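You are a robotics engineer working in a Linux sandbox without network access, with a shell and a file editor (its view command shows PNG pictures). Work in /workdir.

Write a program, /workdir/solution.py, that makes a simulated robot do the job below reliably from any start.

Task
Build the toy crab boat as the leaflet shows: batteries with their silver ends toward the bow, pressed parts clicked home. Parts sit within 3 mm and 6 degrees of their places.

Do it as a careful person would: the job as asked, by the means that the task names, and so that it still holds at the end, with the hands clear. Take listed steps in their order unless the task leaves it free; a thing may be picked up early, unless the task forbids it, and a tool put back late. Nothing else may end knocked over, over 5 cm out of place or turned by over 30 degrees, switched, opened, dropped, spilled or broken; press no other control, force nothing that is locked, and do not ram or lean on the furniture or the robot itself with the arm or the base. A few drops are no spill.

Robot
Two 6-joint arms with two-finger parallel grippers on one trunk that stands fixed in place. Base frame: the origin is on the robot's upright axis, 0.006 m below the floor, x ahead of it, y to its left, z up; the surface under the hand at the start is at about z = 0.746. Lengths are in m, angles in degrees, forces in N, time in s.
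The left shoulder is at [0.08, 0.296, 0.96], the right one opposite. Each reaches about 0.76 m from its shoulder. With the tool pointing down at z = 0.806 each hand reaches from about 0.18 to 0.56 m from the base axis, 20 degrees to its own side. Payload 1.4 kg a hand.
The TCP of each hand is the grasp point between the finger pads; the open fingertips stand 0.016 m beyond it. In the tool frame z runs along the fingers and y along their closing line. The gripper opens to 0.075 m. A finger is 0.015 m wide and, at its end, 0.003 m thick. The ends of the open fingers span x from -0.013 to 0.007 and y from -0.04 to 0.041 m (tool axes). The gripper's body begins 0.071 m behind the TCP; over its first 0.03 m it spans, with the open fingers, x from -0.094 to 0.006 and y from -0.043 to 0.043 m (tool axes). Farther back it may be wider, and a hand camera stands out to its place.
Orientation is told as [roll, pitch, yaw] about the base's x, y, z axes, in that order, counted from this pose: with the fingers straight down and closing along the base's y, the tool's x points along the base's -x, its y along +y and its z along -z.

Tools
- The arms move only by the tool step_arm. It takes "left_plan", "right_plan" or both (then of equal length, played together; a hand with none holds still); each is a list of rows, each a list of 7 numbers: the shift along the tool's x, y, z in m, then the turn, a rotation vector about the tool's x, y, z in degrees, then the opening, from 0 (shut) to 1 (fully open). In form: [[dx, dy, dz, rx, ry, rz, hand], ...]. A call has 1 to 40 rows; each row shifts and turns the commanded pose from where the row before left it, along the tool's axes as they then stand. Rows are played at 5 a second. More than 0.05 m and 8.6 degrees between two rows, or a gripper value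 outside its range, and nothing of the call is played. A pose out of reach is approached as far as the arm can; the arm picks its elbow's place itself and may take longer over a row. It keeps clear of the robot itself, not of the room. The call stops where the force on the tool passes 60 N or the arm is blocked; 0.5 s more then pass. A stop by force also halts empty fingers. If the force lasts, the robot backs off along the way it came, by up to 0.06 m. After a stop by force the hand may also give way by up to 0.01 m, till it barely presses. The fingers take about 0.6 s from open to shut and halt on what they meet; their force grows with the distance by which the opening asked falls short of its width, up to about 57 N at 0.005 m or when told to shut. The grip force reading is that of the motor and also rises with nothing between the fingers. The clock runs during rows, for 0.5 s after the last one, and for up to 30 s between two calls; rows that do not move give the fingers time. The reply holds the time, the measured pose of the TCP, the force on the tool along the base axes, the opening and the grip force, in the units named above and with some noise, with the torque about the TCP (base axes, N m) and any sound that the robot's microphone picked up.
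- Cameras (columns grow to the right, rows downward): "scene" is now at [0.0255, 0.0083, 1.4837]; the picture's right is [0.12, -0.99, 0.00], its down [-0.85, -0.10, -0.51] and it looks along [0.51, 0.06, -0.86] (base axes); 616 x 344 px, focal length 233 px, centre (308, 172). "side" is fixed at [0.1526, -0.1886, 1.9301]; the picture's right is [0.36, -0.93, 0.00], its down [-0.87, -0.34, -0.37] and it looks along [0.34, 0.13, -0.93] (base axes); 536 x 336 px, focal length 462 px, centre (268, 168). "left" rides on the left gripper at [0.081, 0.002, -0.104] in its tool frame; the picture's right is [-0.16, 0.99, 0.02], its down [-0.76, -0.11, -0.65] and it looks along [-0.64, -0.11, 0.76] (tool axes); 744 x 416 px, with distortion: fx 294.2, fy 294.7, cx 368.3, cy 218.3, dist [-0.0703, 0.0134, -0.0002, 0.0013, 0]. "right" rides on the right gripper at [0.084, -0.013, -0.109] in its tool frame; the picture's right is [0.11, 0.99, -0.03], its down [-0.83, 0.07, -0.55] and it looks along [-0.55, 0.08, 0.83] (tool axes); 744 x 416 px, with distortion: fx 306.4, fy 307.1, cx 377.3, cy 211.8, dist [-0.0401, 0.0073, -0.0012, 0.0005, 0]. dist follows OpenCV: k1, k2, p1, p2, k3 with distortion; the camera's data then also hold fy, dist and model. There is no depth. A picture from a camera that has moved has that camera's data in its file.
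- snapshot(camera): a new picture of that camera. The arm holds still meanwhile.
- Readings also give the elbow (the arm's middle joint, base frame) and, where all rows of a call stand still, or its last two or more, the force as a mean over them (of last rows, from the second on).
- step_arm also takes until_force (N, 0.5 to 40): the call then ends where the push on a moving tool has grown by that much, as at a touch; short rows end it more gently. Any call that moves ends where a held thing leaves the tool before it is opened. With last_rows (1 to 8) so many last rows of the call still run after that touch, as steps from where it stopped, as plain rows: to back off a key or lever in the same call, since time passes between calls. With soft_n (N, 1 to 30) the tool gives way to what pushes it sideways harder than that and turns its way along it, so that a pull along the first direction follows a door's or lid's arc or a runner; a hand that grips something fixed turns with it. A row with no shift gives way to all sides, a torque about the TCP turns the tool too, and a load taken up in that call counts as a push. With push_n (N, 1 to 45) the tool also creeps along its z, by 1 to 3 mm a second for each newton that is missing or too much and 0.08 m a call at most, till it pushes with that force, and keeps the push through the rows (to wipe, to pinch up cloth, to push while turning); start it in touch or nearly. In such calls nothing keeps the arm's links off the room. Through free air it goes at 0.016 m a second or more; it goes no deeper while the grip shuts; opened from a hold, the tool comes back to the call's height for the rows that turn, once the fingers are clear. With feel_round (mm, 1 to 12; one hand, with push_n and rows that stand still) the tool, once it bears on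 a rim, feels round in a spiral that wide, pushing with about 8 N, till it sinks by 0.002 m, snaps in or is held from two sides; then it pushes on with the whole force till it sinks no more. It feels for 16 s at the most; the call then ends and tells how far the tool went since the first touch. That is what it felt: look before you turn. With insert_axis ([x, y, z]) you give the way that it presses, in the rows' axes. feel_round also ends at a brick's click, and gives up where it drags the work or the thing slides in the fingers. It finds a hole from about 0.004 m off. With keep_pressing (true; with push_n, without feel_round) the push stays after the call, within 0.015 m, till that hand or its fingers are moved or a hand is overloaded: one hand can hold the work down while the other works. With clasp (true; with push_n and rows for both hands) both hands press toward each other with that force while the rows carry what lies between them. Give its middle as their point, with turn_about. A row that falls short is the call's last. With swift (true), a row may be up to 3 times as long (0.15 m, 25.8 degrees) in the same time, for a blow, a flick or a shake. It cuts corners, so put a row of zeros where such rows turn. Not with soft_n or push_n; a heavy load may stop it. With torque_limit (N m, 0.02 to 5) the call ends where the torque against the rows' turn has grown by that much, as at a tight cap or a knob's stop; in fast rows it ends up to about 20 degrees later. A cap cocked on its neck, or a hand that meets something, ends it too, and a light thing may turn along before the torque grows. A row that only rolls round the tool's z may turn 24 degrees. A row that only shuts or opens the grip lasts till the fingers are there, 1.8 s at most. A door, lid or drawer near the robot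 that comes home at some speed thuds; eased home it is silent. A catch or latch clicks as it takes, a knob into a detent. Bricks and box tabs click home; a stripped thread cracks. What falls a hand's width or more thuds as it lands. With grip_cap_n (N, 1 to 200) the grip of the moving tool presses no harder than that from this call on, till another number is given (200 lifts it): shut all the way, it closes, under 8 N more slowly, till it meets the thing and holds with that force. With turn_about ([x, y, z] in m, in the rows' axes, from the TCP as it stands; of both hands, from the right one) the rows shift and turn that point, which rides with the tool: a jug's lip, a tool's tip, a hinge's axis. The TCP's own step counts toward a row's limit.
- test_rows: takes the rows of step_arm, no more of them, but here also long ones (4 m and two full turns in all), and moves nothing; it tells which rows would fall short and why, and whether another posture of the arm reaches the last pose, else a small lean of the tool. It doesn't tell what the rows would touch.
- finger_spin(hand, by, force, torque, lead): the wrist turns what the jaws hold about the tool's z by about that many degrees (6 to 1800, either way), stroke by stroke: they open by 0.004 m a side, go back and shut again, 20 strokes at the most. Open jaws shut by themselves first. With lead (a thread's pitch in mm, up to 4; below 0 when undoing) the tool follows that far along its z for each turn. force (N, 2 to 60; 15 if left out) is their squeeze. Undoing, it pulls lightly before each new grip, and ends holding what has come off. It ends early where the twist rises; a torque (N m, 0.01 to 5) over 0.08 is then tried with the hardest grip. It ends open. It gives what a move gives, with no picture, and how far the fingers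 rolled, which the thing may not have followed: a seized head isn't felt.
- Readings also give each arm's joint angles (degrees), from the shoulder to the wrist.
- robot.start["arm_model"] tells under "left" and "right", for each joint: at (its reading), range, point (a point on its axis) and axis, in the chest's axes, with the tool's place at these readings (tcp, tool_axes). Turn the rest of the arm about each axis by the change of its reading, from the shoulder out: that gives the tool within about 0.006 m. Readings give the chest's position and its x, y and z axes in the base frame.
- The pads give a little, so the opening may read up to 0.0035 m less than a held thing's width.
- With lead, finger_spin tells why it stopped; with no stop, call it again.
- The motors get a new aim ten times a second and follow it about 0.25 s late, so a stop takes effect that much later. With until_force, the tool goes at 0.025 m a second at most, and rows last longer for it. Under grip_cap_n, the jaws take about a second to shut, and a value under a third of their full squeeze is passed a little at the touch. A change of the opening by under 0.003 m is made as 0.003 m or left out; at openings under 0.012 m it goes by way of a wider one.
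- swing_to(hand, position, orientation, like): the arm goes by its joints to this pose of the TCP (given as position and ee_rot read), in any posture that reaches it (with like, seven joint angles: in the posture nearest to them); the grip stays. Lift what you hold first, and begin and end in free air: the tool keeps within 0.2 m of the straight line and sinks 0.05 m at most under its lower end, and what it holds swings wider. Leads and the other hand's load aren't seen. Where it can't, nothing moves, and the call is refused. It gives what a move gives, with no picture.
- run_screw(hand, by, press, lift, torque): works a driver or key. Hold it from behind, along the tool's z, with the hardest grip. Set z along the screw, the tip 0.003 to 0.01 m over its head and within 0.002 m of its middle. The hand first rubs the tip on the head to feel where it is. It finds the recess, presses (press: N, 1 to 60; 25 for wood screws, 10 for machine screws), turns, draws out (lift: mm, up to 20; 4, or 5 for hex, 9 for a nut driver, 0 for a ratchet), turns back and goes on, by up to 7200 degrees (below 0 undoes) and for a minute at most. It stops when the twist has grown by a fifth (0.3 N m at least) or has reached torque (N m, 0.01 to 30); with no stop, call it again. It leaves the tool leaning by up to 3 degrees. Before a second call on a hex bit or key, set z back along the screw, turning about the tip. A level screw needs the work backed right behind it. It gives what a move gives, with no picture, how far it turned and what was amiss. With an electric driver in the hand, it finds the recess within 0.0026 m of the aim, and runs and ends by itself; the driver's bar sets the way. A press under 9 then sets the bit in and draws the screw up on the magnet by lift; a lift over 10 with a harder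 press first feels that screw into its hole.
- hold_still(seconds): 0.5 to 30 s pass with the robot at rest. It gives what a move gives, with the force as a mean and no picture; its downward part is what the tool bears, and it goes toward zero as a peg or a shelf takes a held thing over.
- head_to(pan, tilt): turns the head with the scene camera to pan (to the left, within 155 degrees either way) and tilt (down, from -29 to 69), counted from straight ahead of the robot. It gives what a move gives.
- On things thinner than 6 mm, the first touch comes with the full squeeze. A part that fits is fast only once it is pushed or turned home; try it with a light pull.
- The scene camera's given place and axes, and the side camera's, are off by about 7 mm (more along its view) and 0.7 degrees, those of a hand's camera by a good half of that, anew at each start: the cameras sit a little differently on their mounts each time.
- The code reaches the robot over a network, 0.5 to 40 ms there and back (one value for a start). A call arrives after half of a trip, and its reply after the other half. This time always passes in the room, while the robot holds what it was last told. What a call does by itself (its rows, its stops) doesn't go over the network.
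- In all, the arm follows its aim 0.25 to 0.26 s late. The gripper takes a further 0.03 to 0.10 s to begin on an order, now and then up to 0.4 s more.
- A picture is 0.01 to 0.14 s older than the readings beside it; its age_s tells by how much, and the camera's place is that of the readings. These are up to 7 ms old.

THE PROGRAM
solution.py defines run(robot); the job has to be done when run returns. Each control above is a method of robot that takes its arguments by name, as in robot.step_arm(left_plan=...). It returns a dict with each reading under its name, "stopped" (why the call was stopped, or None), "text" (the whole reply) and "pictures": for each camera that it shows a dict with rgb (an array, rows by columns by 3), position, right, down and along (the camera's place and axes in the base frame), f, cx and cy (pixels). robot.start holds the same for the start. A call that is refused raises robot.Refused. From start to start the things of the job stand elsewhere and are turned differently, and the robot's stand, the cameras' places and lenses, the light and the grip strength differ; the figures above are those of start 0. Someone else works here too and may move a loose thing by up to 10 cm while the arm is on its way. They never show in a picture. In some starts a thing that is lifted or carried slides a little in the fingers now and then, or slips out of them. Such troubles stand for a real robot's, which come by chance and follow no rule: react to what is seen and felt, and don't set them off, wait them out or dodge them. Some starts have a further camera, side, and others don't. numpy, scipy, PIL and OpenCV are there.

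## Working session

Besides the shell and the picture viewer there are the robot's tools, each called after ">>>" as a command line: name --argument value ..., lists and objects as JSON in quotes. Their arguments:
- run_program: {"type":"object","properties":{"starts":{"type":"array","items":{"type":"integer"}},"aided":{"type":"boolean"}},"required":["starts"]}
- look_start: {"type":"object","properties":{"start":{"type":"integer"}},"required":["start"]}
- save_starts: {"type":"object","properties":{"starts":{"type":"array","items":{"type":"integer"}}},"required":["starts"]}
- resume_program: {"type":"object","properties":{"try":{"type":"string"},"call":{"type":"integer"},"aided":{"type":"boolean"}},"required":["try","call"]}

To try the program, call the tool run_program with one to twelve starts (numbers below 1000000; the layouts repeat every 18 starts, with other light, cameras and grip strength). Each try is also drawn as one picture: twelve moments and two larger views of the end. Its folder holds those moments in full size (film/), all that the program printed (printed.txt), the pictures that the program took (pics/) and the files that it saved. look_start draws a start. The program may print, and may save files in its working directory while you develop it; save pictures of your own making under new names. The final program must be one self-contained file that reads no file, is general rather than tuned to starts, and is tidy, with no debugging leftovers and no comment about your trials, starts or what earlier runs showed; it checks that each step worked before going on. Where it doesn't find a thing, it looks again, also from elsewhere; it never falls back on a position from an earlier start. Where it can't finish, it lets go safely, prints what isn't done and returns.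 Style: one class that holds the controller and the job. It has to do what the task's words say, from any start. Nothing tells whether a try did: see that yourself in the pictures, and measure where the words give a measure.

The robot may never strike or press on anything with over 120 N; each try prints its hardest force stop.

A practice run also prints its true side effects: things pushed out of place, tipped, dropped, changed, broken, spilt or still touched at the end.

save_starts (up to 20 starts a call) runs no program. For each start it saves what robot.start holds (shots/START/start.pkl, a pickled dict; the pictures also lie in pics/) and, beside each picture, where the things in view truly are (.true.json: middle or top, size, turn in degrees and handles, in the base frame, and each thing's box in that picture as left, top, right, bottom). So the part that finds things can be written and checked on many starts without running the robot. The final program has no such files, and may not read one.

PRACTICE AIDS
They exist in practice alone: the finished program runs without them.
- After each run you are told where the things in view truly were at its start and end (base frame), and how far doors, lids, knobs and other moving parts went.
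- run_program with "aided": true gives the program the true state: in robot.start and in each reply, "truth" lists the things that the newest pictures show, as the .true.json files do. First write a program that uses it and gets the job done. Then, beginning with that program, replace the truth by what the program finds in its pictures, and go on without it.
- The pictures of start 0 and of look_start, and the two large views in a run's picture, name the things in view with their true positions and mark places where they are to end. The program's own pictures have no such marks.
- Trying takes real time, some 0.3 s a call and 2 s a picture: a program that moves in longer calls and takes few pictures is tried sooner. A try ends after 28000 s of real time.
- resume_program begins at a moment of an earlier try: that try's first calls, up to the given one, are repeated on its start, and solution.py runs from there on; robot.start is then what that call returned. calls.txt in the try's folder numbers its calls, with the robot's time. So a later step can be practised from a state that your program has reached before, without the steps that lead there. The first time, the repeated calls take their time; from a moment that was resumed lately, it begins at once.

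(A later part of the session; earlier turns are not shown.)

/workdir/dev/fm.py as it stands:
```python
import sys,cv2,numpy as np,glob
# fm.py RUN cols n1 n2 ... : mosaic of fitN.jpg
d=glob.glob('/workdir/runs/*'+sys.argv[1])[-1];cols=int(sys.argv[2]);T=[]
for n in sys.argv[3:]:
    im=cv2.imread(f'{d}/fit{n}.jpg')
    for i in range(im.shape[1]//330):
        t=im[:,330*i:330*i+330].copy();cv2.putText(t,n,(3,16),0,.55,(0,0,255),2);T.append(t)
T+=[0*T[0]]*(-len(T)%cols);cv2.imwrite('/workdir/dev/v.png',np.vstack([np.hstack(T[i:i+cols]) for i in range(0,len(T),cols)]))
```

```bash
cd /workdir && dev/l1 043_start71 494 1013 | cut -c1-170 | head -120
```

```text
494 refit [67 59] [643 65] mv [-0.3 0.4 0.4] 0.4 c [0.6 -1.1 -1.1] [-0 0.2 -0.1]
494 misfit [0 0 0 0 0 0]
494 ===== deck True
494 ===== creel
494 pick creel [385.3 213.1 -0.2] up[-0 -0 1] hd129 left c8 w40 op56 tilt 5>5 to[332.7 -49.6 0]
499 refit [67] [196] mv [0.4 -1 0.1] 0.4 c
504 picked True op 39.9 31.9
507 refit [57] [176] mv [-0 -0.2 1] 1.7 c
513 pick creel [330.3 -47.9 0] up[-0 0 1] hd127 right c17 w40 op56 tilt 35>35 to[564.3 8.5 76.6]
518 refit [68] [171] mv [-1.1 0.2 -0.1] 0.3 c
523 picked True op 39.6 31.9
531 refit [62 61] [322 1041] mv [-0.5 0.3 2.1] 1.2 c [-0.2 0.3 0.3] [0.2 -0.5 -0.3] [-0.2 0.2 0.4]
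536 refit [61 61] [323 982] mv [-0.4 -0.3 2.1] 2.5 c [-0.1 0.3 0.2] [0.1 -0.4 -0] [-0.1 0 0.4]
546 settle 10 1.5
548 inserted False [-1.1 -0.1 4.4 -0.8 0.1 0.4] entry 5.6
557 settle 8 1.5
559 inserted False [-0.1 0 4.6 -1.3 -0.4 0.2] entry 5.6
566 settle 6 1.1
568 inserted False [-1 0.3 4.8 -1.9 0.1 -0.4] entry 5.6
579 settle 10 2.4
581 inserted False [0.8 1.4 5.3 -1.3 -0.5 0.5] entry 5.6
592 settle 10 1.8
596 pressed False [3] op 39.6
596 inserted True [-0.1 -0.5 2.3 -2.7 -1.1 0.9] entry 5.6
602 refit [67 62] [290 1098] mv [-0.1 -0.3 0.2] 0.6 c [-0.2 -0.5 -1.5] [-0.1 0.5 0.5] [-0.1 0.3 0.3]
602 misfit [2.1 0 0.2 0.3 -10.2 0.1]
602 pick creel [562.7 8.4 77.5] up[0.2 0 1] hd-92 left c23 w40 op56 tilt 45>35 to[562.8 10.5 78.3]
608 refit [61] [140] mv [0.6 1.1 -0.1] 1.3 c
614 picked True op 39.6 30.7
621 refit [63 59] [327 939] mv [-0.2 -0.8 -2.2] 3.3 c [-0.2 0.1 -0.1] [-0.2 0.1 -0.1] [-0.3 0.4 -0.4]
625 refit [59 63] [313 907] mv [-0.3 -0.7 0.4] 0.7 c [-0.2 0.2 0.4] [-0.1 -0.2 0] [-0.2 -0 0]
631 refit [59 62] [318 918] mv [-0 -0.8 0.4] 1.5 c [-0.1 0.1 0.3] [-0 -0.2 0.2] [-0.1 0 0.2]
641 settle 10 4.2
643 refit [58 59] [318 919] mv [-0.2 -0.7 0.7] 0.6 c [-0.2 0.2 0.4] [-0.1 -0.1 -0] [-0.2 0 -0.1]
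650 settle 7 0.5
652 inserted False [0.3 0.1 5.9 0.3 -0.5 0] entry 5.6
663 settle 10 2.6
665 inserted False [2.3 2.2 11.2 1.3 -1.3 0.1] entry 5.6
672 settle 6 1.0
674 inserted False [-0.2 0.4 6.1 0.4 -0.6 0.9] entry 5.6
685 settle 10 1.7
687 inserted False [0.8 0.5 5.5 0.5 -0.9 0] entry 5.6
695 inserted False [0.6 -0.7 5.5 0.3 -1.8 -0.2] entry 5.6
698 refit [58 63] [316 923] mv [-0.2 -0.9 -0.2] 1.3 c [-0.1 0.2 0.1] [-0.1 -0.3 0.1] [-0.1 0.1 0.1]
706 refit [56 60] [317 916] mv [-0.1 -0.8 0.8] 1.6 c [-0.1 0.1 0.2] [-0.1 -0.1 0.1] [-0 0 0.1]
712 settle 6 0.3
714 refit [59 61] [303 923] mv [-0.1 -0.8 0.3] 1.3 c [-0.1 0.1 0.4] [-0 -0.2 0.2] [-0.1 -0 0.2]
724 settle 10 3.0
726 inserted False [2 0.2 10.9 0.2 -0.7 0.3] entry 5.6
736 settle 9 1.4
738 inserted False [5.7 3.7 10.4 0.5 -2.7 -0.1] entry 5.6
749 settle 10 2.9
751 inserted False [3.5 2.7 11.7 -0.2 -2.3 0] entry 5.6
762 settle 10 2.9
764 inserted False [4.6 2.7 11.2 0.2 -4 -0.6] entry 5.6
775 settle 10 8.3
777 inserted False [5.6 3.4 10.4 -0.1 -4.4 -0.3] entry 5.6
782 boat [5 -0.7 0.2]
792 settle 10 1.6
794 refit [55 61] [230 888] mv [0.1 -1.3 -2.3] 0.3 c [0.1 0 -0.6] [-0.2 -0.2 0.3] [0.2 0.1 0.1]
805 settle 10 11.3
807 refit [57 57] [257 892] mv [0 -1.2 -1.8] 0.6 c [0 -0 -0.2] [0 0.1 -0.1] [0.2 0.2 -0]
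816 settle 9 1.1
821 pressed False [3] op 39.6
821 inserted True [0.8 -0.4 3.8 -1.2 1.1 0.1] entry 5.6
827 refit [57 65] [305 1171] mv [-0.1 0.3 -0] 0.6 c [0.2 -0.1 -0.6] [0.2 -0.2 -0.1] [0.1 -0.1 0.1]
827 misfit [-2.2 -0.2 0.1 0.2 10.3 -0.1]
827 pick creel [558.8 7.1 77.2] up[-0.2 -0 1] hd-92 left c23 w40 op56 tilt 35>45 to[559 4.8 78.1]
832 refit [67] [176] mv [0.3 1.6 0] 0.6 c
837 refit [55] [169] mv [0.5 0.1 -0.2] 0.5 c
844 refit [51] [162] mv [0.3 -0.2 -0.5] 0.9 c
852 picked True op 39.6 31.7
859 refit [51 60] [298 911] mv [0.2 -0.4 -1] 0.4 c [-0.1 0.3 0.2] [-0.1 -0.3 0] [-0.1 0.2 -0.1]
865 refit [61 58] [295 891] mv [0.1 -0.1 1.4] 3.9 c [-0.1 0.2 0.3] [-0.1 -0.3 0] [-0.1 0.1 -0]
875 settle 9 1.4
877 refit [53 60] [325 863] mv [0 0.3 1] 0.5 c [-0.1 0.3 0.1] [-0.1 -0.5 0.2] [-0.1 0.2 0.2]
885 refit [59 59] [316 864] mv [0.1 -0.5 1] 5.2 c [-0 0.3 0.3] [-0.1 -0.4 0] [-0.1 0.1 -0]
892 settle 6 1.0
894 inserted False [0.5 1.4 8 -0.2 -0.4 0.5] entry 5.6
901 inserted False [2 -0.2 5.6 -0.1 -1.2 -0.4] entry 5.6
911 settle 9 0.8
913 inserted False [-0.4 2.4 7.4 0.6 -0.1 0.3] entry 5.6
922 pressed False [3] op 39.6
922 inserted True [0.3 -0.1 2.2 -0.2 -0.5 0.2] entry 5.6
928 refit [67 63] [277 980] mv [0.1 0.1 -0.2] 0.4 c [-0.1 0.1 0.1] [-0.1 -0.3 0.1] [-0.1 0.2 0]
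928 misfit [-1.9 0.2 0.2 0.2 9.9 0.2]
928 pick creel [560.4 9.9 77] up[-0.2 0 1] hd-91 left c23 w40 op56 tilt 35>45 to[560.2 8 77.8]
933 refit [65] [173] mv [-0.3 -1.4 0.1] 0.4 c
935 refit [62] [159] mv [-0.3 -0.3 0.4] 0.6 c
941 refit [63] [157] mv [-0.1 -0.3 0.1] 0.6 c
945 picked True op 39.9 32.4
952 refit [51 65] [314 871] mv [-0.1 0.7 2.9] 0.9 c [-0.1 0.1 0.3] [-0 -0.1 -0.1] [-0.2 0 -0.1]
956 refit [49 65] [314 898] mv [-0.1 0.5 3.1] 0.9 c [-0.1 -0 0.3] [0.1 -0 -0.2] [-0.2 -0.1 0]
963 refit [62 63] [322 896] mv [-0.2 -0.2 0.4] 0.3 c [-0.1 0 0.1] [-0.1 -0.2 0.4] [-0.2 0 0.2]
965 inserted True [-0.2 -0.1 1.4 -1.4 -0.3 0.2] entry 5.6
971 refit [70 66] [297 1095] mv [-0.1 0.2 -0.2] 0.3 c [0.1 -0.2 0.2] [0.2 -0.1 -0.2] [0.1 -0.1 -0.1]
971 misfit [-2.1 -0.2 0.3 0.2 9.9 -0.1]
971 pick creel [559 9 76.9] up[-0.2 0 1] hd-91 left c23 w40 op56 tilt 33>42 to[559.1 6.9 77.7]
976 refit [68] [154] mv [-0 0.1 0.1] 0.2 c
979 refit [62] [153] mv [-0.6 -0.7 0.5] 0.8 c
981 refit [58] [156] mv [-0.3 -0.2 0.3] 0.9 c
987 picked True op 39.6 31.3
994 refit [36 56] [329 806] mv [0.2 0.3 -3.4] 3.7 c [0.1 0 -0] [-0.1 -0.1 -0.1] [0.1 0.1 -0.1]
998 refit [37 58] [322 720] mv [-0.1 0.4 -3.4] 2.1 c [-0 -0.1 0.3] [-0.1 0 -0.2] [-0.2 0.2 -0.2]
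998 NOFIT
1005 refit [63] [145] mv [0 0.3 -1.4] 4.0 c
1013 SKIPPED
1013 ===== creel True
1013 ===== creel
1013 pick creel [531.8 267.7 -0.7] up[-0 0 1] hd131 left c21 w40 op56 tilt 48>48 to[561.4 48.3 77]
```

```bash
cd /workdir && cat src/60_control.py && grep -n "STEPS = " -A32 src/50_plan.py && grep -n "HOLDS = " -A28 src/50_plan.py
```

```text
# ---------------------------------------------------------------- the controller and the job

PARKED = (40, -10, 90, 70, 0, 0)
FULL_OPENING = 75
PROBES = [[0 * X, *far * turn(Z, first + np.array([0, 180, 90, 270]))[:, :3, 0]]
          for far, first in ((0.7, 0), (1, 45), (1.4, 0), (1.9, 45))]
TWISTS = (1.5, 3, 4.5, -1.5, -3, -4.5, -6, 1.5, 3, 4.5, 6, 0)
SWINGS = [side * way for way in range(12, 90, 14) for side in (1, -1)]
SURVEY = [(45, 20, 100, 80, -35, 55), (10, 40, 60, 75, -40, 85), (40, -5, 105, 70, -30, 105), (10, 10, 110, 50, -35, 105),
          (-45, 20, 85, 80, 35, 100), (-30, 15, 115, -10, 30, 105), (-25, 25, 90, 0, -5, 55), (-45, 30, 65, 80, 0, 10),
          (-15, 25, 95, 80, 40, -55), (-50, 10, 115, 60, 45, -85), (-30, -5, 130, 30, 45, -95), (15, -15, 130, 35, 30, -110),
          (15, 35, 80, 50, 40, -105), (15, 45, 55, 70, 30, -110), (-25, 40, 40, 80, -10, -80), (10, 35, 60, 80, 0, 0)]


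class BoatBuilder:
    """Surveys the table, then fetches and fits the parts in the leaflet's order."""

    def __init__(self, robot):
        self.robot, self.rng = robot, np.random.default_rng(0)
        self.arms = {hand: Record(hand=hand, faults=FAULT_MEAN, asked=FULL_OPENING, held=None, grasp=None)
                     for hand in SIDE}
        self.trunk, self.things = Record(mesh=TRUNK_MESH, pose=np.eye(4)), []
        self.top, self.scale, self.clicks = None, 1.0, 0
        self.read(robot.start)
        for arm in self.arms.values():
            arm.aim, arm.extra_lead = arm.joints, np.zeros((2, 6))
            arm.lens = new_view(robot.start["pictures"][arm.hand])

    # ------------------------------------------------------------ talking to the robot

    def listen(self, reply):
        self.clicks += len(re.findall(r"heard:.*(?:click|snap)", reply["text"]))

    def read(self, reply):
        """Takes in a reply; the tool's pose sharpens the rounded joint angles."""
        self.reply = reply
        self.listen(reply)
        for hand, arm in self.arms.items():
            given, side = np.array(reply[hand + "_joint angles"]), SIDE[hand]
            joints = (given[[0, 1, 3, 4, 5, 6]] - (0, 0, 0, 0, 90, 0)) * (-side, 1, 1, 1, side, side)
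            rot = Rotation.from_euler("xyz", reply[hand + "_ee_rot"], degrees=True).as_matrix() @ TOOL[:3, :3]
            frames = arm_frames(arm_root(hand), joints)
            off = np.r_[1000 * np.array(reply[hand + "_position"]) - frames[6, :3, 3],
                        six_of(pose(rot) @ inverse(frames[6]))[3:]]
            weight = np.repeat([1, 57], 3)
            rows = jacobian(frames, frames[6, :3, 3]) * weight[:, None]
            arm.joints = joints + np.linalg.solve(rows.T @ rows + np.eye(6), rows.T @ (off * weight))
            arm.opening, arm.squeeze = 1000 * reply[hand + "_opening"], reply[hand + "_grasp_force"]
            arm.force = np.array(reply[hand + "_contact_force"])

    def call(self, control, **arguments):
        """Tells whether the robot took the call."""
        try:
            self.read(getattr(self.robot, control)(**arguments))
        except self.robot.Refused:
            return False
        return True

    def swing(self, arm, joints):
        """Goes by the joints through free air; afterwards the arm's aim, which drifts over many rows, is known again."""
        tool = tool_pose(arm_root(arm.hand), joints)
        angles = Rotation.from_matrix(tool[:3, :3] @ TOOL[:3, :3]).as_euler("xyz", degrees=True)
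        taken = self.call("swing_to", hand=arm.hand, position=(tool[:3, 3] / 1000).tolist(), orientation=angles.tolist())
        arm.aim = np.array(joints, float) if taken else arm.aim

    def play(self, arm, aims, **options):
        """Gives the motors one aim after the other; tells whether all were played. A stop loses the aims of both arms."""
        aims = in_steps(np.vstack([arm.aim, aims]), 45, 8)
        for first in range(0, len(aims), 40):
            chunk = np.vstack([arm.aim, aims[first:first + 40]])
            tools = tool_pose(arm_root(arm.hand), chunk)
            steps = six_of(inverse(tools[:-1]) @ tools[1:])
            rows = np.c_[steps[:, :3] / 1000, np.degrees(steps[:, 3:]), np.full(len(steps), arm.asked / FULL_OPENING)]
            if not self.call("step_arm", **{arm.hand + "_plan": rows.tolist()}, **options):
                return False
            arm.aim = chunk[-1]
            if self.reply["stopped"] or "out of reach" in self.reply["text"]:
                for one in (arm, self.other(arm)):
                    one.aim = np.clip(one.joints, JOINT_LOW, JOINT_HIGH)
                    self.swing(one, one.aim)
                return False
        return True

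    # ------------------------------------------------------------ moving

    def other(self, arm):
        return next(one for one in self.arms.values() if one is not arm)

    def posture(self, arm):
        """Where the arm's links truly stand."""
        return true_joints(arm.joints, lean_of(arm.joints, arm.aim), arm.faults)

    def tool(self, arm):
        return tool_pose(arm.root, self.posture(arm))

    def aims_for(self, arm, postures, ways):
        """The aims that bring the links to postures, with the joints sliding the given ways."""
        joints = 2 * postures - true_joints(postures, 0.9 * ways, arm.faults)
        return joints + friction_lead(joints, ways)

    def glide(self, arm, postures, pace=40, **options):
        """Goes through postures at so many millimetres a row, leading each joint by its friction."""
        way = in_steps(np.vstack([self.posture(arm), postures]), pace / 8, min(pace / 5, 7) / 8)
        gone = np.arange(4, len(way) - 5, 8).tolist() + [max(len(way) - back, 0) for back in (4, 1, 1, 1)]
        way = np.vstack([self.posture(arm), way[gone]])
        ways, sliding = [], np.clip((arm.aim - arm.joints) / abs(friction_lead(arm.joints, 1)), -1, 1)
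        for change in np.diff(way, axis=0):
            sliding = np.clip(sliding + change / 0.15, -1, 1)
            ways.append(sliding)
        return self.play(arm, self.aims_for(arm, way[1:], np.array(ways)), **options)

    def slide(self, arm, tool, pace=12, **options):
        """Goes straight to a tool pose."""
        start = self.tool(arm)
        tools = start @ nudge(np.linspace(0, 1, 7)[1:, None] * six_of(inverse(start) @ tool))
        postures = np.clip(solve_arm(arm.root, tools), JOINT_LOW - 2 + arm.faults[0], JOINT_HIGH + 2 + arm.faults[0])
        return self.glide(arm, postures, pace, **options)

    def obstacles(self, arm, *without):
        """What an arm has to keep clear of."""
        return obstacles_of(self.others(arm.held, *without) + [self.trunk] + self.bodies_of(self.other(arm)))

    def bodies_of(self, arm, own=False):
        return arm_bodies(arm_frames(arm.root, self.posture(arm)), arm.opening, arm.mount, own)

    def scene(self):
        return [thing for thing in self.things if thing.pose is not None]

    def travel(self, arm, goal):
        """Goes round the obstacles to a posture; tells whether it got there."""
        way = find_way(arm, self.obstacles(arm), self.posture(arm), goal, max(arm.opening, arm.asked), self.rng)
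        if way is None or not self.glide(arm, np.repeat(way[1:], 8, 0)[:-7], 30 if arm.held else 40):
            return False
        self.swing(arm, arm.aim)
        return True

    def resting_aim(self, arm):
        """The aim nearest to the present one at which friction safely holds every joint."""
        share = np.array([0.6, 0.6, np.clip(1 - 2.6 * elbow_jitter(arm.joints), 0, 0.6), 0.35, 0.45, 0.6])
        return arm.joints + np.clip(arm.aim - arm.joints, *(friction_lead(arm.joints, way) for way in (-share, share)))

    def settle(self, arm, target, offset, allowed, tries=10):
        """Steps single joints till the tool's pose times offset is at target.

        allowed weighs the miss (shift and turn along the room's axes) so that a length of one is near enough.
        Joints stick and then jump, so the set of them is moved that is likeliest to end close."""
        jitter = elbow_jitter(arm.joints)
        least, noise = np.array([.15, .45, 1.5 * jitter, .35, .1, .12]), np.array([.08, .2, jitter, .17, .07, .09])
        for attempt in range(tries + 1):
            frames = arm_frames(arm.root, self.posture(arm))
            now = frames[6] @ offset
            miss = allowed @ np.r_[target[:3, 3] - now[:3, 3], six_of(target @ inverse(now))[3:]]
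            if length(miss) < 1 + 0.06 * attempt or attempt == tries:
                return length(miss)
            effect = allowed @ jacobian(frames, now[:3, 3])
            moving = np.array(list(itertools.product((0, 1), repeat=6))[1:])
            steps = np.linalg.pinv(np.concatenate([effect * moving[:, None], np.tile(np.eye(6) / 4, (63, 1, 1))], 1))
            steps = moving * (steps[..., :len(miss)] @ miss)
            steps = np.sign(steps) * np.maximum(abs(steps), least)
            cost = length(steps @ effect.T - miss) ** 2 + moving @ (length(effect.T) * noise) ** 2 / 3 + length(steps) ** 2 / 8
            change, before = steps[cost.argmin()], arm.joints
            way, side = np.sign(change), ((change > 0).astype(int), np.arange(6))
            lead, rest = friction_lead(before, way), friction_lead(before, 0)
            kept = self.resting_aim(arm) - before
            aim = before + np.where(way, change + lead + way * arm.extra_lead[side], kept)
            if not self.play(arm, [before + np.where(way, (lead + rest) / 2, kept), aim, aim]):
                return np.inf
            short = np.clip(way * (before + change - arm.joints), -0.4, 0.4)
            arm.extra_lead[side] = np.clip(arm.extra_lead[side] + short * np.minimum(0.4, 0.07 / noise), -0.4, 0.8)
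494:STEPS = [
495-    new_step("ballast", "hull", (58.0, 0, 25.5), 5, drop=2),
496-    new_step("motor", "hull", (-123.3, 0, 25.5), 6, press=[(1, 0, 17.4)]),
497-    new_step("battery", "hull", (-66.2, 0, 36), 11.4, press=[(0, 0, 6.8)]),
498-    new_step("battery", "hull", (-6.1, 0, 36), 11.4, press=[(0, 0, 6.8)]),
499-    new_step("rudder", "hull", (-190.5, 0, 22.8), 18.3),
500-    new_step("deck", "hull", (0, 0, 69.4), 7.6, press=[(4, 0, 4.2), (-136, 0, 4.2), (60, 0, 17.3)]),
501-    new_step("creel", "deck", (-96.2, 0, 4.2), 5.4, drop=1),
502-    new_step("creel", "deck", (-136.3, 0, 4.2), 5.4, drop=1),
503-    new_step("drum", "deck", (-13.1, 0, 19.5), 14),
504-    new_step("hatch", "deck", (-54.1, 0, 5.3), 5.7),
505-    new_step("ring", "deck", (124.2, 0, 4.2), 15, drop=4),
506-    new_step("mast", "deck", (94.1, 0, 4.2), 12),
507-    new_step("wheelhouse", "deck", (46.1, 0, 4.2), 13),
508-    new_step("roof", "wheelhouse", (0, 0, 35.3), 6.5, press=[(2, 0, 10.2), (-16.1, 0, 22.2)]),
509-    new_step("red light", "roof", (20.1, 18, 10.2), 8.3, press=[(0, 0, 16.5)]),
510-    new_step("green light", "roof", (20.1, -18, 10.2), 8.3, press=[(0, 0, 16.5)]),
511-    new_step("stack", "roof", (-16.1, 0, 10.2), 12),
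512-]
131:HOLDS = {
132-    "ballast": [((0, 0, 12), Y, 23.6, 0), ((0, 0, 12), X, 53.6, 0), ((0, 0, 7.6), Z, 15.3, 1)],
133-    "motor": [((0, 0, 12), Y, 23.6, 0), ((0, 0, 14), Y, 23.6, 1.5), ((1.1, 0, 17), X, 29.7, 5), ((0, 0, 9), Z, 18, 1)],
134-    "battery": [((0, 0, 0), Y, 13.6, 0), ((0, 0, 0), X, 48.4, 3)],
135-    "rudder": FLATS["rudder"] + all_round((0, 0, 34), 13.4, 5, range(45, 136, 15))
136-              + [((-14.5, y, 19), turn(Z, -8 * np.sign(y))[:3, 0], 42.4, 4 * abs(y)) for y in (-2.4, -1.7, 1.7, 2.4)]
137-              + [((1, 0, 30.2), Z, 23.7, 2)],
138-    "deck": [((46.1, 0, 13), X, 49.4, 1), ((32, 0, 13), Y, 43.2, 3), ((-13.1, 0, 16), Y, 46.6, 0)],
139-    "creel": [((0, 0, 18), Y, 38.4, 0), ((0, 0, 11.5), X, 30, 4)],
140-    "drum": [((0, 0, 0), X, 17.4, 0), ((0, 0, 0), Y, 52, 3)],
141-    "hatch": all_round((0, 0, 15), 11.6) + [((0, 0, 7), X, 34.1, 3), ((0, 0, 7), Y, 40, 3)],
142-    "mast": all_round((0, 0, 10), 15.8, 0) + all_round((0, 0, 32), 7.1, 1) + all_round((0, 0, 65), 6.5, 2),
143-    "ring": [((0, 0, 5.8), X, 35, 0)],
144-    "wheelhouse": [((0, 0, 33), Y, 50.2, 0), ((0, 0, 33), X, 56.2, 0.5), ((0, 0, 21), Z, 41.8, 2),
145-                   *[((0, y, 35), Y, 3.3, 3) for y in (-23.4, 23.4)], *[((x, 0, 35), X, 3.3, 3) for x in (-26.4, 26.4)]],
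146-    "roof": all_round((-16.1, 0, 17.5), 11.4, 0.5) + [((0, 0, 8), Y, 55.5, 0)],
147-    "red light": [((0, 0, 10), X, 12.6, 0), ((0, 0, 13), X, 12.6, 1)],
148-    "green light": [((0, 0, 10), X, 12.6, 0), ((0, 0, 13), X, 12.6, 1)],
149-    "stack": [((0, 0, 25), X, 21.4, 0)],
150-}
151-PAD_X = -2
152-PAD = shift(PAD_X, 0, 10)
153-FINGERTIP = np.array([PAD_X, 0, 15.5])
154-BACK_OFF = 55
155-LIFT = 40
156-
157-
158-def grasp_spread(mesh, grasp):
159-    """The covariance of a held part's pose: it may have slid along the pads, or turned between them."""
```

```bash
cd /workdir && cat src/62_look.py && grep -n "def cocked" -A22 src/50_plan.py
```

```text
    # ------------------------------------------------------------ looking

    def snapshot(self, arm):
        """A picture from an arm's camera, with the state of both arms."""
        reply = self.robot.snapshot(camera=arm.hand)
        self.listen(reply)
        view = new_view(reply["pictures"][arm.hand])
        view.hand, view.arms = arm.hand, dict(zip(self.arms, copies(self.arms.values())))
        return view

    def look(self, arm):
        """A picture from an arm's camera, with the pose that the calibrated arm gives it."""
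        view = self.snapshot(arm)
        frames = arm_frames(arm.root, self.posture(arm))
        view.pose = frames[6] @ arm.mount
        outward = np.r_[unit((frames[3] - frames[1])[:3, 3]) @ view.pose[:3, :3], 0, 0, 0] * reach_doubt(arm.joints)
        view.slack = np.diag(np.repeat([0.7, 0.002], 3) ** 2) + np.outer(outward, outward)
        view.robot = [body for one in self.arms.values() for body in self.bodies_of(one, one is arm)]
        view.white, view.odds = arm.white, arm.odds
        return view

    def park(self, arm):
        """Takes an arm out of the way; the other one goes first if it has to."""
        for one in (arm, self.other(arm), arm):
            parked = mirrored(one.hand, PARKED)
            if not one.held and (abs(self.posture(one) - parked).max() < 6 or self.travel(one, parked)) and one is arm:
                return

    def others(self, *without):
        return [thing for thing in self.scene() if not among(thing, without)]

    def look_at(self, points, part, count, distance, views=()):
        """Adds so many pictures of the points to the views, from different sides; the part hides nothing."""
        views = list(views)
        arm = min((arm for arm in self.arms.values() if not arm.held), key=lambda arm: length(points.mean(0) - arm.root[:3, 3]))
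        arm.asked = 0
        self.park(self.other(arm))
        for _ in range(count):
            plan = plan_view(arm, points, self.others(part), self.obstacles(arm), [view.pose[:3, 3] for view in views],
                             distance, self.rng)
            if plan.posture is not None and self.travel(arm, plan.posture):
                views.append(self.look(arm))
        return views

    def close_views(self, part, views=()):
        """Makes up two close pictures of a part."""
        points = carry(part.pose, surface_points(part.mesh, 24)[0])
        return self.look_at(points, part, 2 - len(views), 120 + part.mesh.radius, views) if len(views) < 2 else views

    def spots_round(self, part, middle, reach, spacing):
        """Places within reach of a point on which a part could lie."""
        spots = grid(middle - reach, middle + reach, spacing).reshape(-1, 3)
        spots = spots[inside(self.top, spots) > 0]
        spots[:, 2], owners = ground_under(spots, self.others(part))
        return spots[np.array([thing.kind != "leaflet" for thing in self.others(part)] + [True])[owners]]

    def search(self, part, views, middle, reach):
        """Seeks a part within reach of a point, however it may lie."""
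        scene, spots = self.others(part), self.spots_round(part, middle, reach, 12 if part.kind in BIG else 4)
        for view in views:
            index_colours(view, self.top, scene)
        found = []
        for rests, count, lean in ((part.rests[:2], 8, 0), (part.rests, 20, 10)):
            if not found or found[0].score < 0.52:
                found += filter(None, [find_thing(views, part, spots, scene, rests, self.rng, count, lean)])
        return max(found, key=lambda one: one.score, default=None)

    def inspect(self, part, place):
        """Takes two close looks at a place where a part may lie, and fits the part to them."""
        part.pose = place
        views = self.close_views(part)
        if (abs(carry(inverse(self.named("hull").pose), place[:3, 3])[:2]) < (230, 70)).all():
            self.see_boat(views, part)
        found = best_mimic(views, part, fitted(views, part, place, self.others(part), 4), self.others(part), 4)
        if found.score < 0.55:
            rival = self.search(part, views, carry(place, part.mesh.middle), 14)
            found = rival if rival and rival.score > found.score + 0.08 else found
        mistakable = part.kind == "ballast" or carry(found.pose, part.mesh.corners)[:, 2].min() > 3
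        part.pose, part.sure = found.pose, found.score > (0.45 if mistakable else 0.36)
        return views

    def locate(self, part):
        """Looks where a part should be, then round that place, and at last all over the table."""
        place, views = part.pose, []
        middle = self.named("hull").pose[:3, 3] + 100 * X if place is None else carry(place, part.mesh.middle)
        if place is not None:
            views = self.inspect(part, place)
        cells = grid((300, -600), (750, 650), 200).reshape(-1, 3)
        for cell, reach in [(middle, 50), (middle, 140)] + [(cell, 120) for cell in cells[length(cells - middle).argsort()]]:
            spots = self.spots_round(part, cell, reach, reach / 6) + 6 * Z
            if part.sure or len(spots) < 20:
                continue
            part.pose, views = place, views[-4:]
            for _ in range(1 if reach < 100 else 3):
                unseen = ~view_ranks(views[-2:], spots, self.others(part), 2).any(0) if views else []
                views = self.look_at(spots[unseen] if np.sum(unseen) > 8 else spots, part, 1, 130 + reach / 2, views)
            found = self.search(part, views, cell, reach)
            views += self.inspect(part, found.pose) if found else []
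        part.pose = part.pose if part.sure else place
        return part.sure

    def see_boat(self, views, part):
        """Fits the boat, which slides on its slipway, to pictures that were taken for a part."""
        boat = [thing for thing in self.others(part) if thing.fitted]
        hull = boat[0]
        for _ in range(3):
            cameras, places, fits = [view.pose for view in views], np.array([thing.pose for thing in boat]), []
            for ahead in (0, -7, 7):
                place_all(views + boat, [*cameras, *pose(at=ahead * hull.pose[:3, 0]) @ places])
                movers = camera_movers(views) + [(boat, upright_spread(hull.pose, 4, 0.2, 0.2, 1))]
                fit = fit_edges(views, self.scene() + [TABLE], boat, movers, (20, 12, 6), lights=LIGHTS)
                fits.append((fit.scores @ fit.counts / (fit.counts.sum() + 60), [one.pose for one in views + boat]))
            score, best = max(fits, key=lambda fit: fit[0])
            place_all(views + boat, best if score > 0.25 else [*cameras, *places])
            if apart(hull.pose, places[0])[0] < 4:
                break

    def refit(self, part, views, spread, base=None, held=False):
        """Fits a part to new pictures, and with it the boat, by the base that the part goes on.

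        A held part rides with the first view."""
        bodies, movers = [part], camera_movers(views) + [([part], spread)]
        if held:
            movers[0][0].append(part)
        if base:
            bodies.append(base)
            boat = [thing for thing in self.others(part) if thing.fitted]
            movers.append((boat, upright_spread(boat[0].pose, 1, 0.3, 0.3, 0.5)))
        focus = None if part.kind in BIG else carry(part.pose, part.mesh.middle * (1, 1, 0))
        raised = carry(part.pose, part.mesh.corners)[:, 2].min() > 3
        reaches = (18, 10, 5, 3)[bool(base) or all(np.trace(view.slack) < 4 for view in views):]
        return fit_edges(views, self.scene() + [TABLE], bodies, movers, reaches, focus=focus, lights=LIGHTS[:4 if raised else 1])

    def best_fit(self, part, views, guesses, base, held=False, more=(), enough=0):
        """Fits a part from each guess, which is a doubt, a pose and its spread, and from more while none is good enough.

        The part, the views and the boat stay as the best fit leaves them."""
        movers, fits = views + self.scene(), []
        before = [one.pose for one in movers]
        for doubt, place, spread in [*guesses, *more]:
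            if len(fits) < len(guesses) or max(fit.score for fit in fits) < enough:
                place_all(movers + [part], before + [place])
                score = self.refit(part, views, spread, base, held).scores[0]
                fits.append(Record(score=score - doubt, doubt=doubt, places=[one.pose for one in movers]))
        best = max(fits, key=lambda fit: fit.score)
        place_all(movers, best.places)
        return best
481:def cocked(part, height):
482-    """The four ways in which a part can lie in its seat with one side still on a rim of this height."""
483-    along, across = np.degrees(np.minimum(height / np.ptp(part.mesh.corners, axis=0)[:2], 0.25))
484-    tilts = np.vstack([turn(Y, [-along, along]), turn(X, [across, -across])])
485-    return shift([1, -1, 0, 0], [0, 0, 1, -1], height / 2) @ tilts
486-
487-
488-def new_step(kind, base, at, entry, drop=0, press=()):
489-    """A part, what it sits on and where, how far over its seat it begins to go in, how far it may sink by itself,
490-    and where on it to press, if it has to click."""
491-    return Record(kind=kind, base=base, at=np.array(at), entry=entry, drop=drop, press=np.array(press))
492-
493-
494-STEPS = [
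495-    new_step("ballast", "hull", (58.0, 0, 25.5), 5, drop=2),
496-    new_step("motor", "hull", (-123.3, 0, 25.5), 6, press=[(1, 0, 17.4)]),
497-    new_step("battery", "hull", (-66.2, 0, 36), 11.4, press=[(0, 0, 6.8)]),
498-    new_step("battery", "hull", (-6.1, 0, 36), 11.4, press=[(0, 0, 6.8)]),
499-    new_step("rudder", "hull", (-190.5, 0, 22.8), 18.3),
500-    new_step("deck", "hull", (0, 0, 69.4), 7.6, press=[(4, 0, 4.2), (-136, 0, 4.2), (60, 0, 17.3)]),
501-    new_step("creel", "deck", (-96.2, 0, 4.2), 5.4, drop=1),
502-    new_step("creel", "deck", (-136.3, 0, 4.2), 5.4, drop=1),
503-    new_step("drum", "deck", (-13.1, 0, 19.5), 14),
```

```bash
cd /workdir && cat src/66_job.py
```

```text
    # ------------------------------------------------------------ choosing moves

    def named(self, kind):
        return next(thing for thing in self.things if thing.kind == kind)

    def goal_of(self, step):
        """Where a step's part sits in the boat."""
        base = self.named(step.base)
        place = base.pose if base.fitted else self.goal_of(next(one for one in STEPS if one.kind == step.base))
        return place @ pose(at=self.scale * step.at)

    def seat_of(self, part, step):
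        """Of the poses that look like the goal, the one nearest to the part's."""
        seats = self.goal_of(step) @ lookalikes(part, 1)
        return seats[apart(seats, part.pose)[1].argmin()]

    def seated(self, part, step):
        middle = pose(at=part.mesh.middle)
        far, turned = apart(part.pose @ middle, self.seat_of(part, step) @ middle)
        return far < 2.2 and turned < (3 if part.kind in FLATS else 4)

    def engaged(self, part, step):
        """Whether a part has begun to go in all round, so that it can be pressed home."""
        off = carry(part.pose, part.mesh.corners) - carry(self.seat_of(part, step), part.mesh.corners)
        return length(off.mean(0)[:2]) < 5 and length(off).max() < 10 and off[:, 2].max() < step.entry * self.scale - 0.5

    def on_peg(self, part, step):
        goal = self.goal_of(step)
        return part.kind in FLATS and apart(part.pose, goal)[0] < 2.5 and angle(part.pose[:3, 2], goal[:3, 2]) < 4

    def errand(self, part, step):
        """What the planning of a part's way to its seat needs."""
        part.grips = part.grips or grips_of(part, self.scale, self.arms["left"])
        return Record(part=part, goals=shift(z=step.drop) @ self.goal_of(step) @ lookalikes(part, 10), rise=step.entry + 25,
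                      obstacles=obstacles_of(self.others(part) + [self.trunk]))

    def plan_direct(self, errand, start, limit=np.inf):
        return best_move(self.arms.values(), errand.part, start, errand.goals, errand.rise, errand.obstacles, limit)

    def onward_costs(self, errand, stops):
        """About what it costs to go on to the seat from each stop."""
        costs = link_costs(self.arms.values(), errand.part, stops, errand.goals, errand.rise, errand.obstacles)
        return np.minimum(costs, 100 + length(stops[:, :2, 3] - (380, 0)) / 20)

    def plan_stop(self, errand, limit=np.inf):
        """A move to a free place on the table from which the part can go on, if it costs less than limit."""
        arms, part, obstacles = self.arms.values(), errand.part, errand.obstacles
        starts = part.pose @ lookalikes(part, 10)
        lying = angle(starts[:, None, 2, :3], part.rests[:, 2, :3]).min(0).argmin()
        stops = free_stops(part, part.rests[sorted({0, lying})], self.top, obstacles, self.rng, 200)
        toward, onward = link_costs(arms, part, stops, starts, LIFT, obstacles), self.onward_costs(errand, stops)
        if onward.min() < 100 < min((toward + onward).min(), limit):
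            onward = np.minimum(onward + 100, 100 + link_costs(arms, part, stops, stops[onward < 100], LIFT))
        crowd = np.maximum(110 - obstacles[1].query(stops[:, :3, 3] + 90 * Z)[0], 0) / 20
        total, best, tried = toward + onward, None, 0
        for number in np.argsort(total + crowd):
            if tried >= (6 if limit < 100 else 30) or not total[number] < limit:
                break
            first, tried = best_move(arms, part, part.pose, stops[number] @ lookalikes(part, 10), LIFT, obstacles, limit), tried + 1
            if first:
                second = onward[number] < 100 and self.plan_direct(errand, first.goal, limit - first.cost)
                cost = first.cost + (second.cost if second else max(onward[number], 100))
                if cost < limit:
                    best, limit = first, cost
        return best

    def free_stop(self, errand, arm, start, grip):
        """A free place on the table where an arm can leave a part, lying as at start, that it holds by this grip."""
        part = errand.part
        middle = carry(start, part.mesh.middle)
        rest = shift(-middle[0], -middle[1], -carry(start, part.mesh.corners)[:, 2].min()) @ start
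        stops = free_stops(part, rest[None], self.top, errand.obstacles, self.rng, 1500)
        tools = stops @ grip
        cost = posture_cost(arm, np.array([tools, shift(z=LIFT) @ tools, tools @ shift(z=-BACK_OFF)])).max(0)
        cost[ball_room(errand.obstacles, shift(z=8) @ tools, hand_balls(arm, 60, True), 6) < 2] = np.inf
        kept = np.flatnonzero(np.isfinite(cost))[:150]
        return stops[kept[(cost[kept] + self.onward_costs(errand, stops[kept])).argmin()]] if len(kept) else None

    def plan_fetch(self, errand):
        """A move by a rough grip to a free place on the table."""
        move = cheapest(plan_snatch(arm, errand.part, errand.obstacles, self.rng) for arm in 3 * [*self.arms.values()])
        if not move or move.cost > 24 + 2 * errand.part.moves:
            return None
        move.goal = self.free_stop(errand, move.arm, errand.part.pose, move.grip)
        return None if move.goal is None else move

    # ------------------------------------------------------------ the job

    def advance(self, part, step, may_seat=True):
        """Makes the best next move with a part: to its seat, to a handier place, or a stroke; tells whether there was one."""
        errand, start = self.errand(part, step), part.pose
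        part.moves += 1
        move = direct = may_seat and self.plan_direct(errand, start)
        if not direct or direct.cost > (30 if part.kind == "mast" else 18):
            move = self.plan_stop(errand, 1.15 * direct.cost if direct else np.inf) or direct or self.plan_fetch(errand)
        if not move:
            move = cheapest(plan_rake(arm, part, self.top, errand.obstacles, self.rng) for arm in self.arms.values())
            if move:
                self.rake(part, move)
            return bool(move)
        arm = move.arm
        if self.pick(part, move):
            self.seat(part, step, move) if move is direct else self.set_down(arm, move.goal)
        for _ in range(3):
            if self.holding(arm):
                stop = self.free_stop(errand, arm, start @ move.grip @ arm.grasp, inverse(arm.grasp))
                self.set_down(arm, start if stop is None else stop)
                part.sure = False
        if move.centre is None:
            part.sure = False
        else:
            far, turned = apart(part.grips.tools, move.hold)
            part.grips.costs += 1.5 * (far < 12) * (turned < 20)
        return not arm.held

    def fetch(self, part):
        """Brings a part to a handier place ahead of its turn."""
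        step = next(step for step in STEPS if step.kind == part.kind)
        return (part.sure or self.locate(part)) and self.advance(part, step, False) and (part.sure or self.locate(part))

    def loose_parts(self):
        return [thing for thing in self.scene() if thing.kind in HOLDS and thing.kind not in BIG and not thing.fitted]

    def make_room(self, part):
        """Takes away the nearest loose part that may be in the way of another; tells whether it did."""
        near = sorted(self.loose_parts(), key=lambda thing: apart(thing.pose, part.pose)[0])
        return any(self.fetch(thing) for thing in near if 0 < apart(thing.pose, part.pose)[0] < 130 + part.mesh.radius)

    def gather(self):
        """Fetches the parts that would lie out of reach behind the finished boat."""
        boat = [new_thing(step.kind, self.scale, self.goal_of(step)) for step in STEPS]
        keel = carry(self.named("hull").pose, np.outer(np.linspace(-180, 180, 19), X))
        for _ in range(3):
            for part in sorted(self.loose_parts(), key=lambda thing: -length(thing.pose[:3, 3] - keel[9])):
                shoulder = min((arm.root for arm in self.arms.values()), key=lambda root: apart(root, part.pose)[0])
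                line = np.linspace(part.pose[:2, 3], shoulder[:2, 3], 30)[3:]
                if length(line[:, None] - keel[:, :2]).min() < 90:
                    part.grips = part.grips or grips_of(part, self.scale, self.arms["left"])
                    obstacles = obstacles_of(self.others(part) + boat)
                    if not best_move(self.arms.values(), part, part.pose, part.pose[None], LIFT, obstacles, 24):
                        self.fetch(part)

    def fit_part(self, part, step):
        """Does one step of the leaflet; whatever goes wrong, it looks and goes on from what it sees."""
        self.clicks = nudged = stuck = 0
        for _ in range(26):
            if stuck == 3 or any(arm.held for arm in self.arms.values()) or not (part.sure or self.locate(part)):
                break
            if self.seated(part, step) and (self.clicks or not len(step.press)):
                part.fitted = True
                break
            nudged += 1
            if nudged < 4 and len(step.press) and self.engaged(part, step):
                self.tamp(part, step)
            elif not (nudged < 6 and self.on_peg(part, step) and self.swivel(part, step)):
                nudged = 0
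                if not self.advance(part, step):
                    if stuck:
                        self.make_room(part)
                    part.sure, stuck = False, stuck + 1
        return part.fitted

    def review(self):
        """Sees that the parts that swivel have not been turned by the later steps; gives those that it can't set right."""
        undone = []
        for step in STEPS:
            if step.kind in FLATS:
                part = self.named(step.kind)
                part.fitted = False
                self.check_seat(part, step)
                undone += [] if self.fit_part(part, step) else [step]
        return undone

    def explore(self):
        """Calibrates the arms and finds the kit; tells whether the hull and the deck were found."""
        for _ in range(3):
            views = self.survey()
            self.find_table(views, self.calibrate(views))
            if self.find_big_things(views):
                self.find_parts(views)
                return True
        return False

    def assemble(self, steps):
        """Does the steps one after the other; gives those that are left undone."""
        for number, step in enumerate(steps):
            if step.kind == "deck":
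                self.gather()
            spare = [thing for thing in self.things if thing.kind == step.kind and not thing.fitted]
            if not self.fit_part(max(spare, key=lambda thing: thing.sure), step):
                return steps[number:]
        return self.review()

    def build(self):
        """Does the whole job and leaves the hands clear of it."""
        undone = self.assemble(STEPS) if self.explore() else STEPS
        for arm in self.arms.values():
            if self.holding(arm):
                self.slide(arm, shift(z=-2 * LIFT) @ self.tool(arm), until_force=15)
                self.let_go(arm)
            self.park(arm)
        print("Not fitted: " + ", ".join(step.kind for step in undone) if undone else "The boat is built.")


def run(robot):
    BoatBuilder(robot).build()
```

```bash
cd /workdir && python3 dev/fm.py 043_start71 2 602 827 928 971 && ls -la dev/v.png && cat dev/refit.py && cat dev/t7.py
```

```text
-rw-r--r-- 1 agent agent 1332031 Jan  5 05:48 dev/v.png
from vis import *
import re
exec(re.search(r'def crop.*?return im\n',open('/workdir/dev/m_base.py').read(),re.S).group(0))
def loadfit(run,n):
    F=pickle.load(open(glob.glob('/workdir/runs/*'+run)[-1]+f'/fit{n}.pkl','rb'));b=BoatBuilder.__new__(BoatBuilder);b.things=[];b.scale=F.scale;F.base=None
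    for k,p,ip,ib,*f in F.things:
        t=new_thing(k,F.scale);t.pose=p;t.fitted=f[0] if f else k=='hull';b.things.append(t)
        if ip: F.part=t
        if ib: F.base=t
    F.b=b;F.held=getattr(F,'held',getattr(F,'carrier',0));return F
def rel(F):
    o=[six_of(inverse(F.b.goal_of(st))@F.part.pose@lookalikes(F.part,1)) for st in STEPS if st.kind==F.part.kind];o=np.vstack(o)*[1,1,1,57.3,57.3,57.3];return o[length(o).argmin()]
if __name__=='__main__':
    T=[]
    for n in sys.argv[2:]:
        F=loadfit(sys.argv[1],n);p0=[v.pose for v in F.views+[F.base] if v];t=time.time();r=F.b.refit(F.part,F.views,F.spread,F.base,F.held);m=carry(F.part.pose,F.part.mesh.middle*(1,1,.3))
        print(n,np.array(r.scores),r.counts,rel(F) if F.base else '',*[carry(v.pose@inverse(p),m)-m for v,p in zip(F.views+[F.base],p0)],'%.1fs'%(time.time()-t))
        T+=[crop(v,m,min(2*F.part.mesh.radius+40,110 if F.part.kind!='deck' else 400),330,r.lines) for v in F.views]
    mont(T,4,False,1,'/workdir/dev/v.png')
from refit import *
B=BoatBuilder;B.close_views=lambda s,p,v:v
f=B.refit;S=[]
def g(s,*a,**k): r=f(s,*a,**k);S.append(int(100*r.scores[0]));return r
B.refit=g;B.see_boat=lambda *a:None
for run in sys.argv[1:]:
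    out=[]
    for l in open(f'/workdir/runs/{run}/log.txt'):
        w=l.split()
        if len(w)>3 and w[3]=='misfit' and re.search('[1-9]',l.split('misfit')[1]):
            F=loadfit(run,w[0]);b=F.b;b.clicks=0;S.clear();p=F.part
            st=min((s for s in STEPS if s.kind==p.kind),key=lambda s:apart(b.goal_of(s),p.pose)[0])
            b.check_seat(p,st,F.views);ok=b.seated(p,st)
            out.append('%s%s %d/%+d/%+d%s'%(w[0],p.kind[:4],S[0],max(S[-6:-4])-S[0],max(S[-4:])-S[0],'' if ok else ' BAD%s'%rel(F).round().astype(int)))
    print(run,'; '.join(out),flush=True)
```

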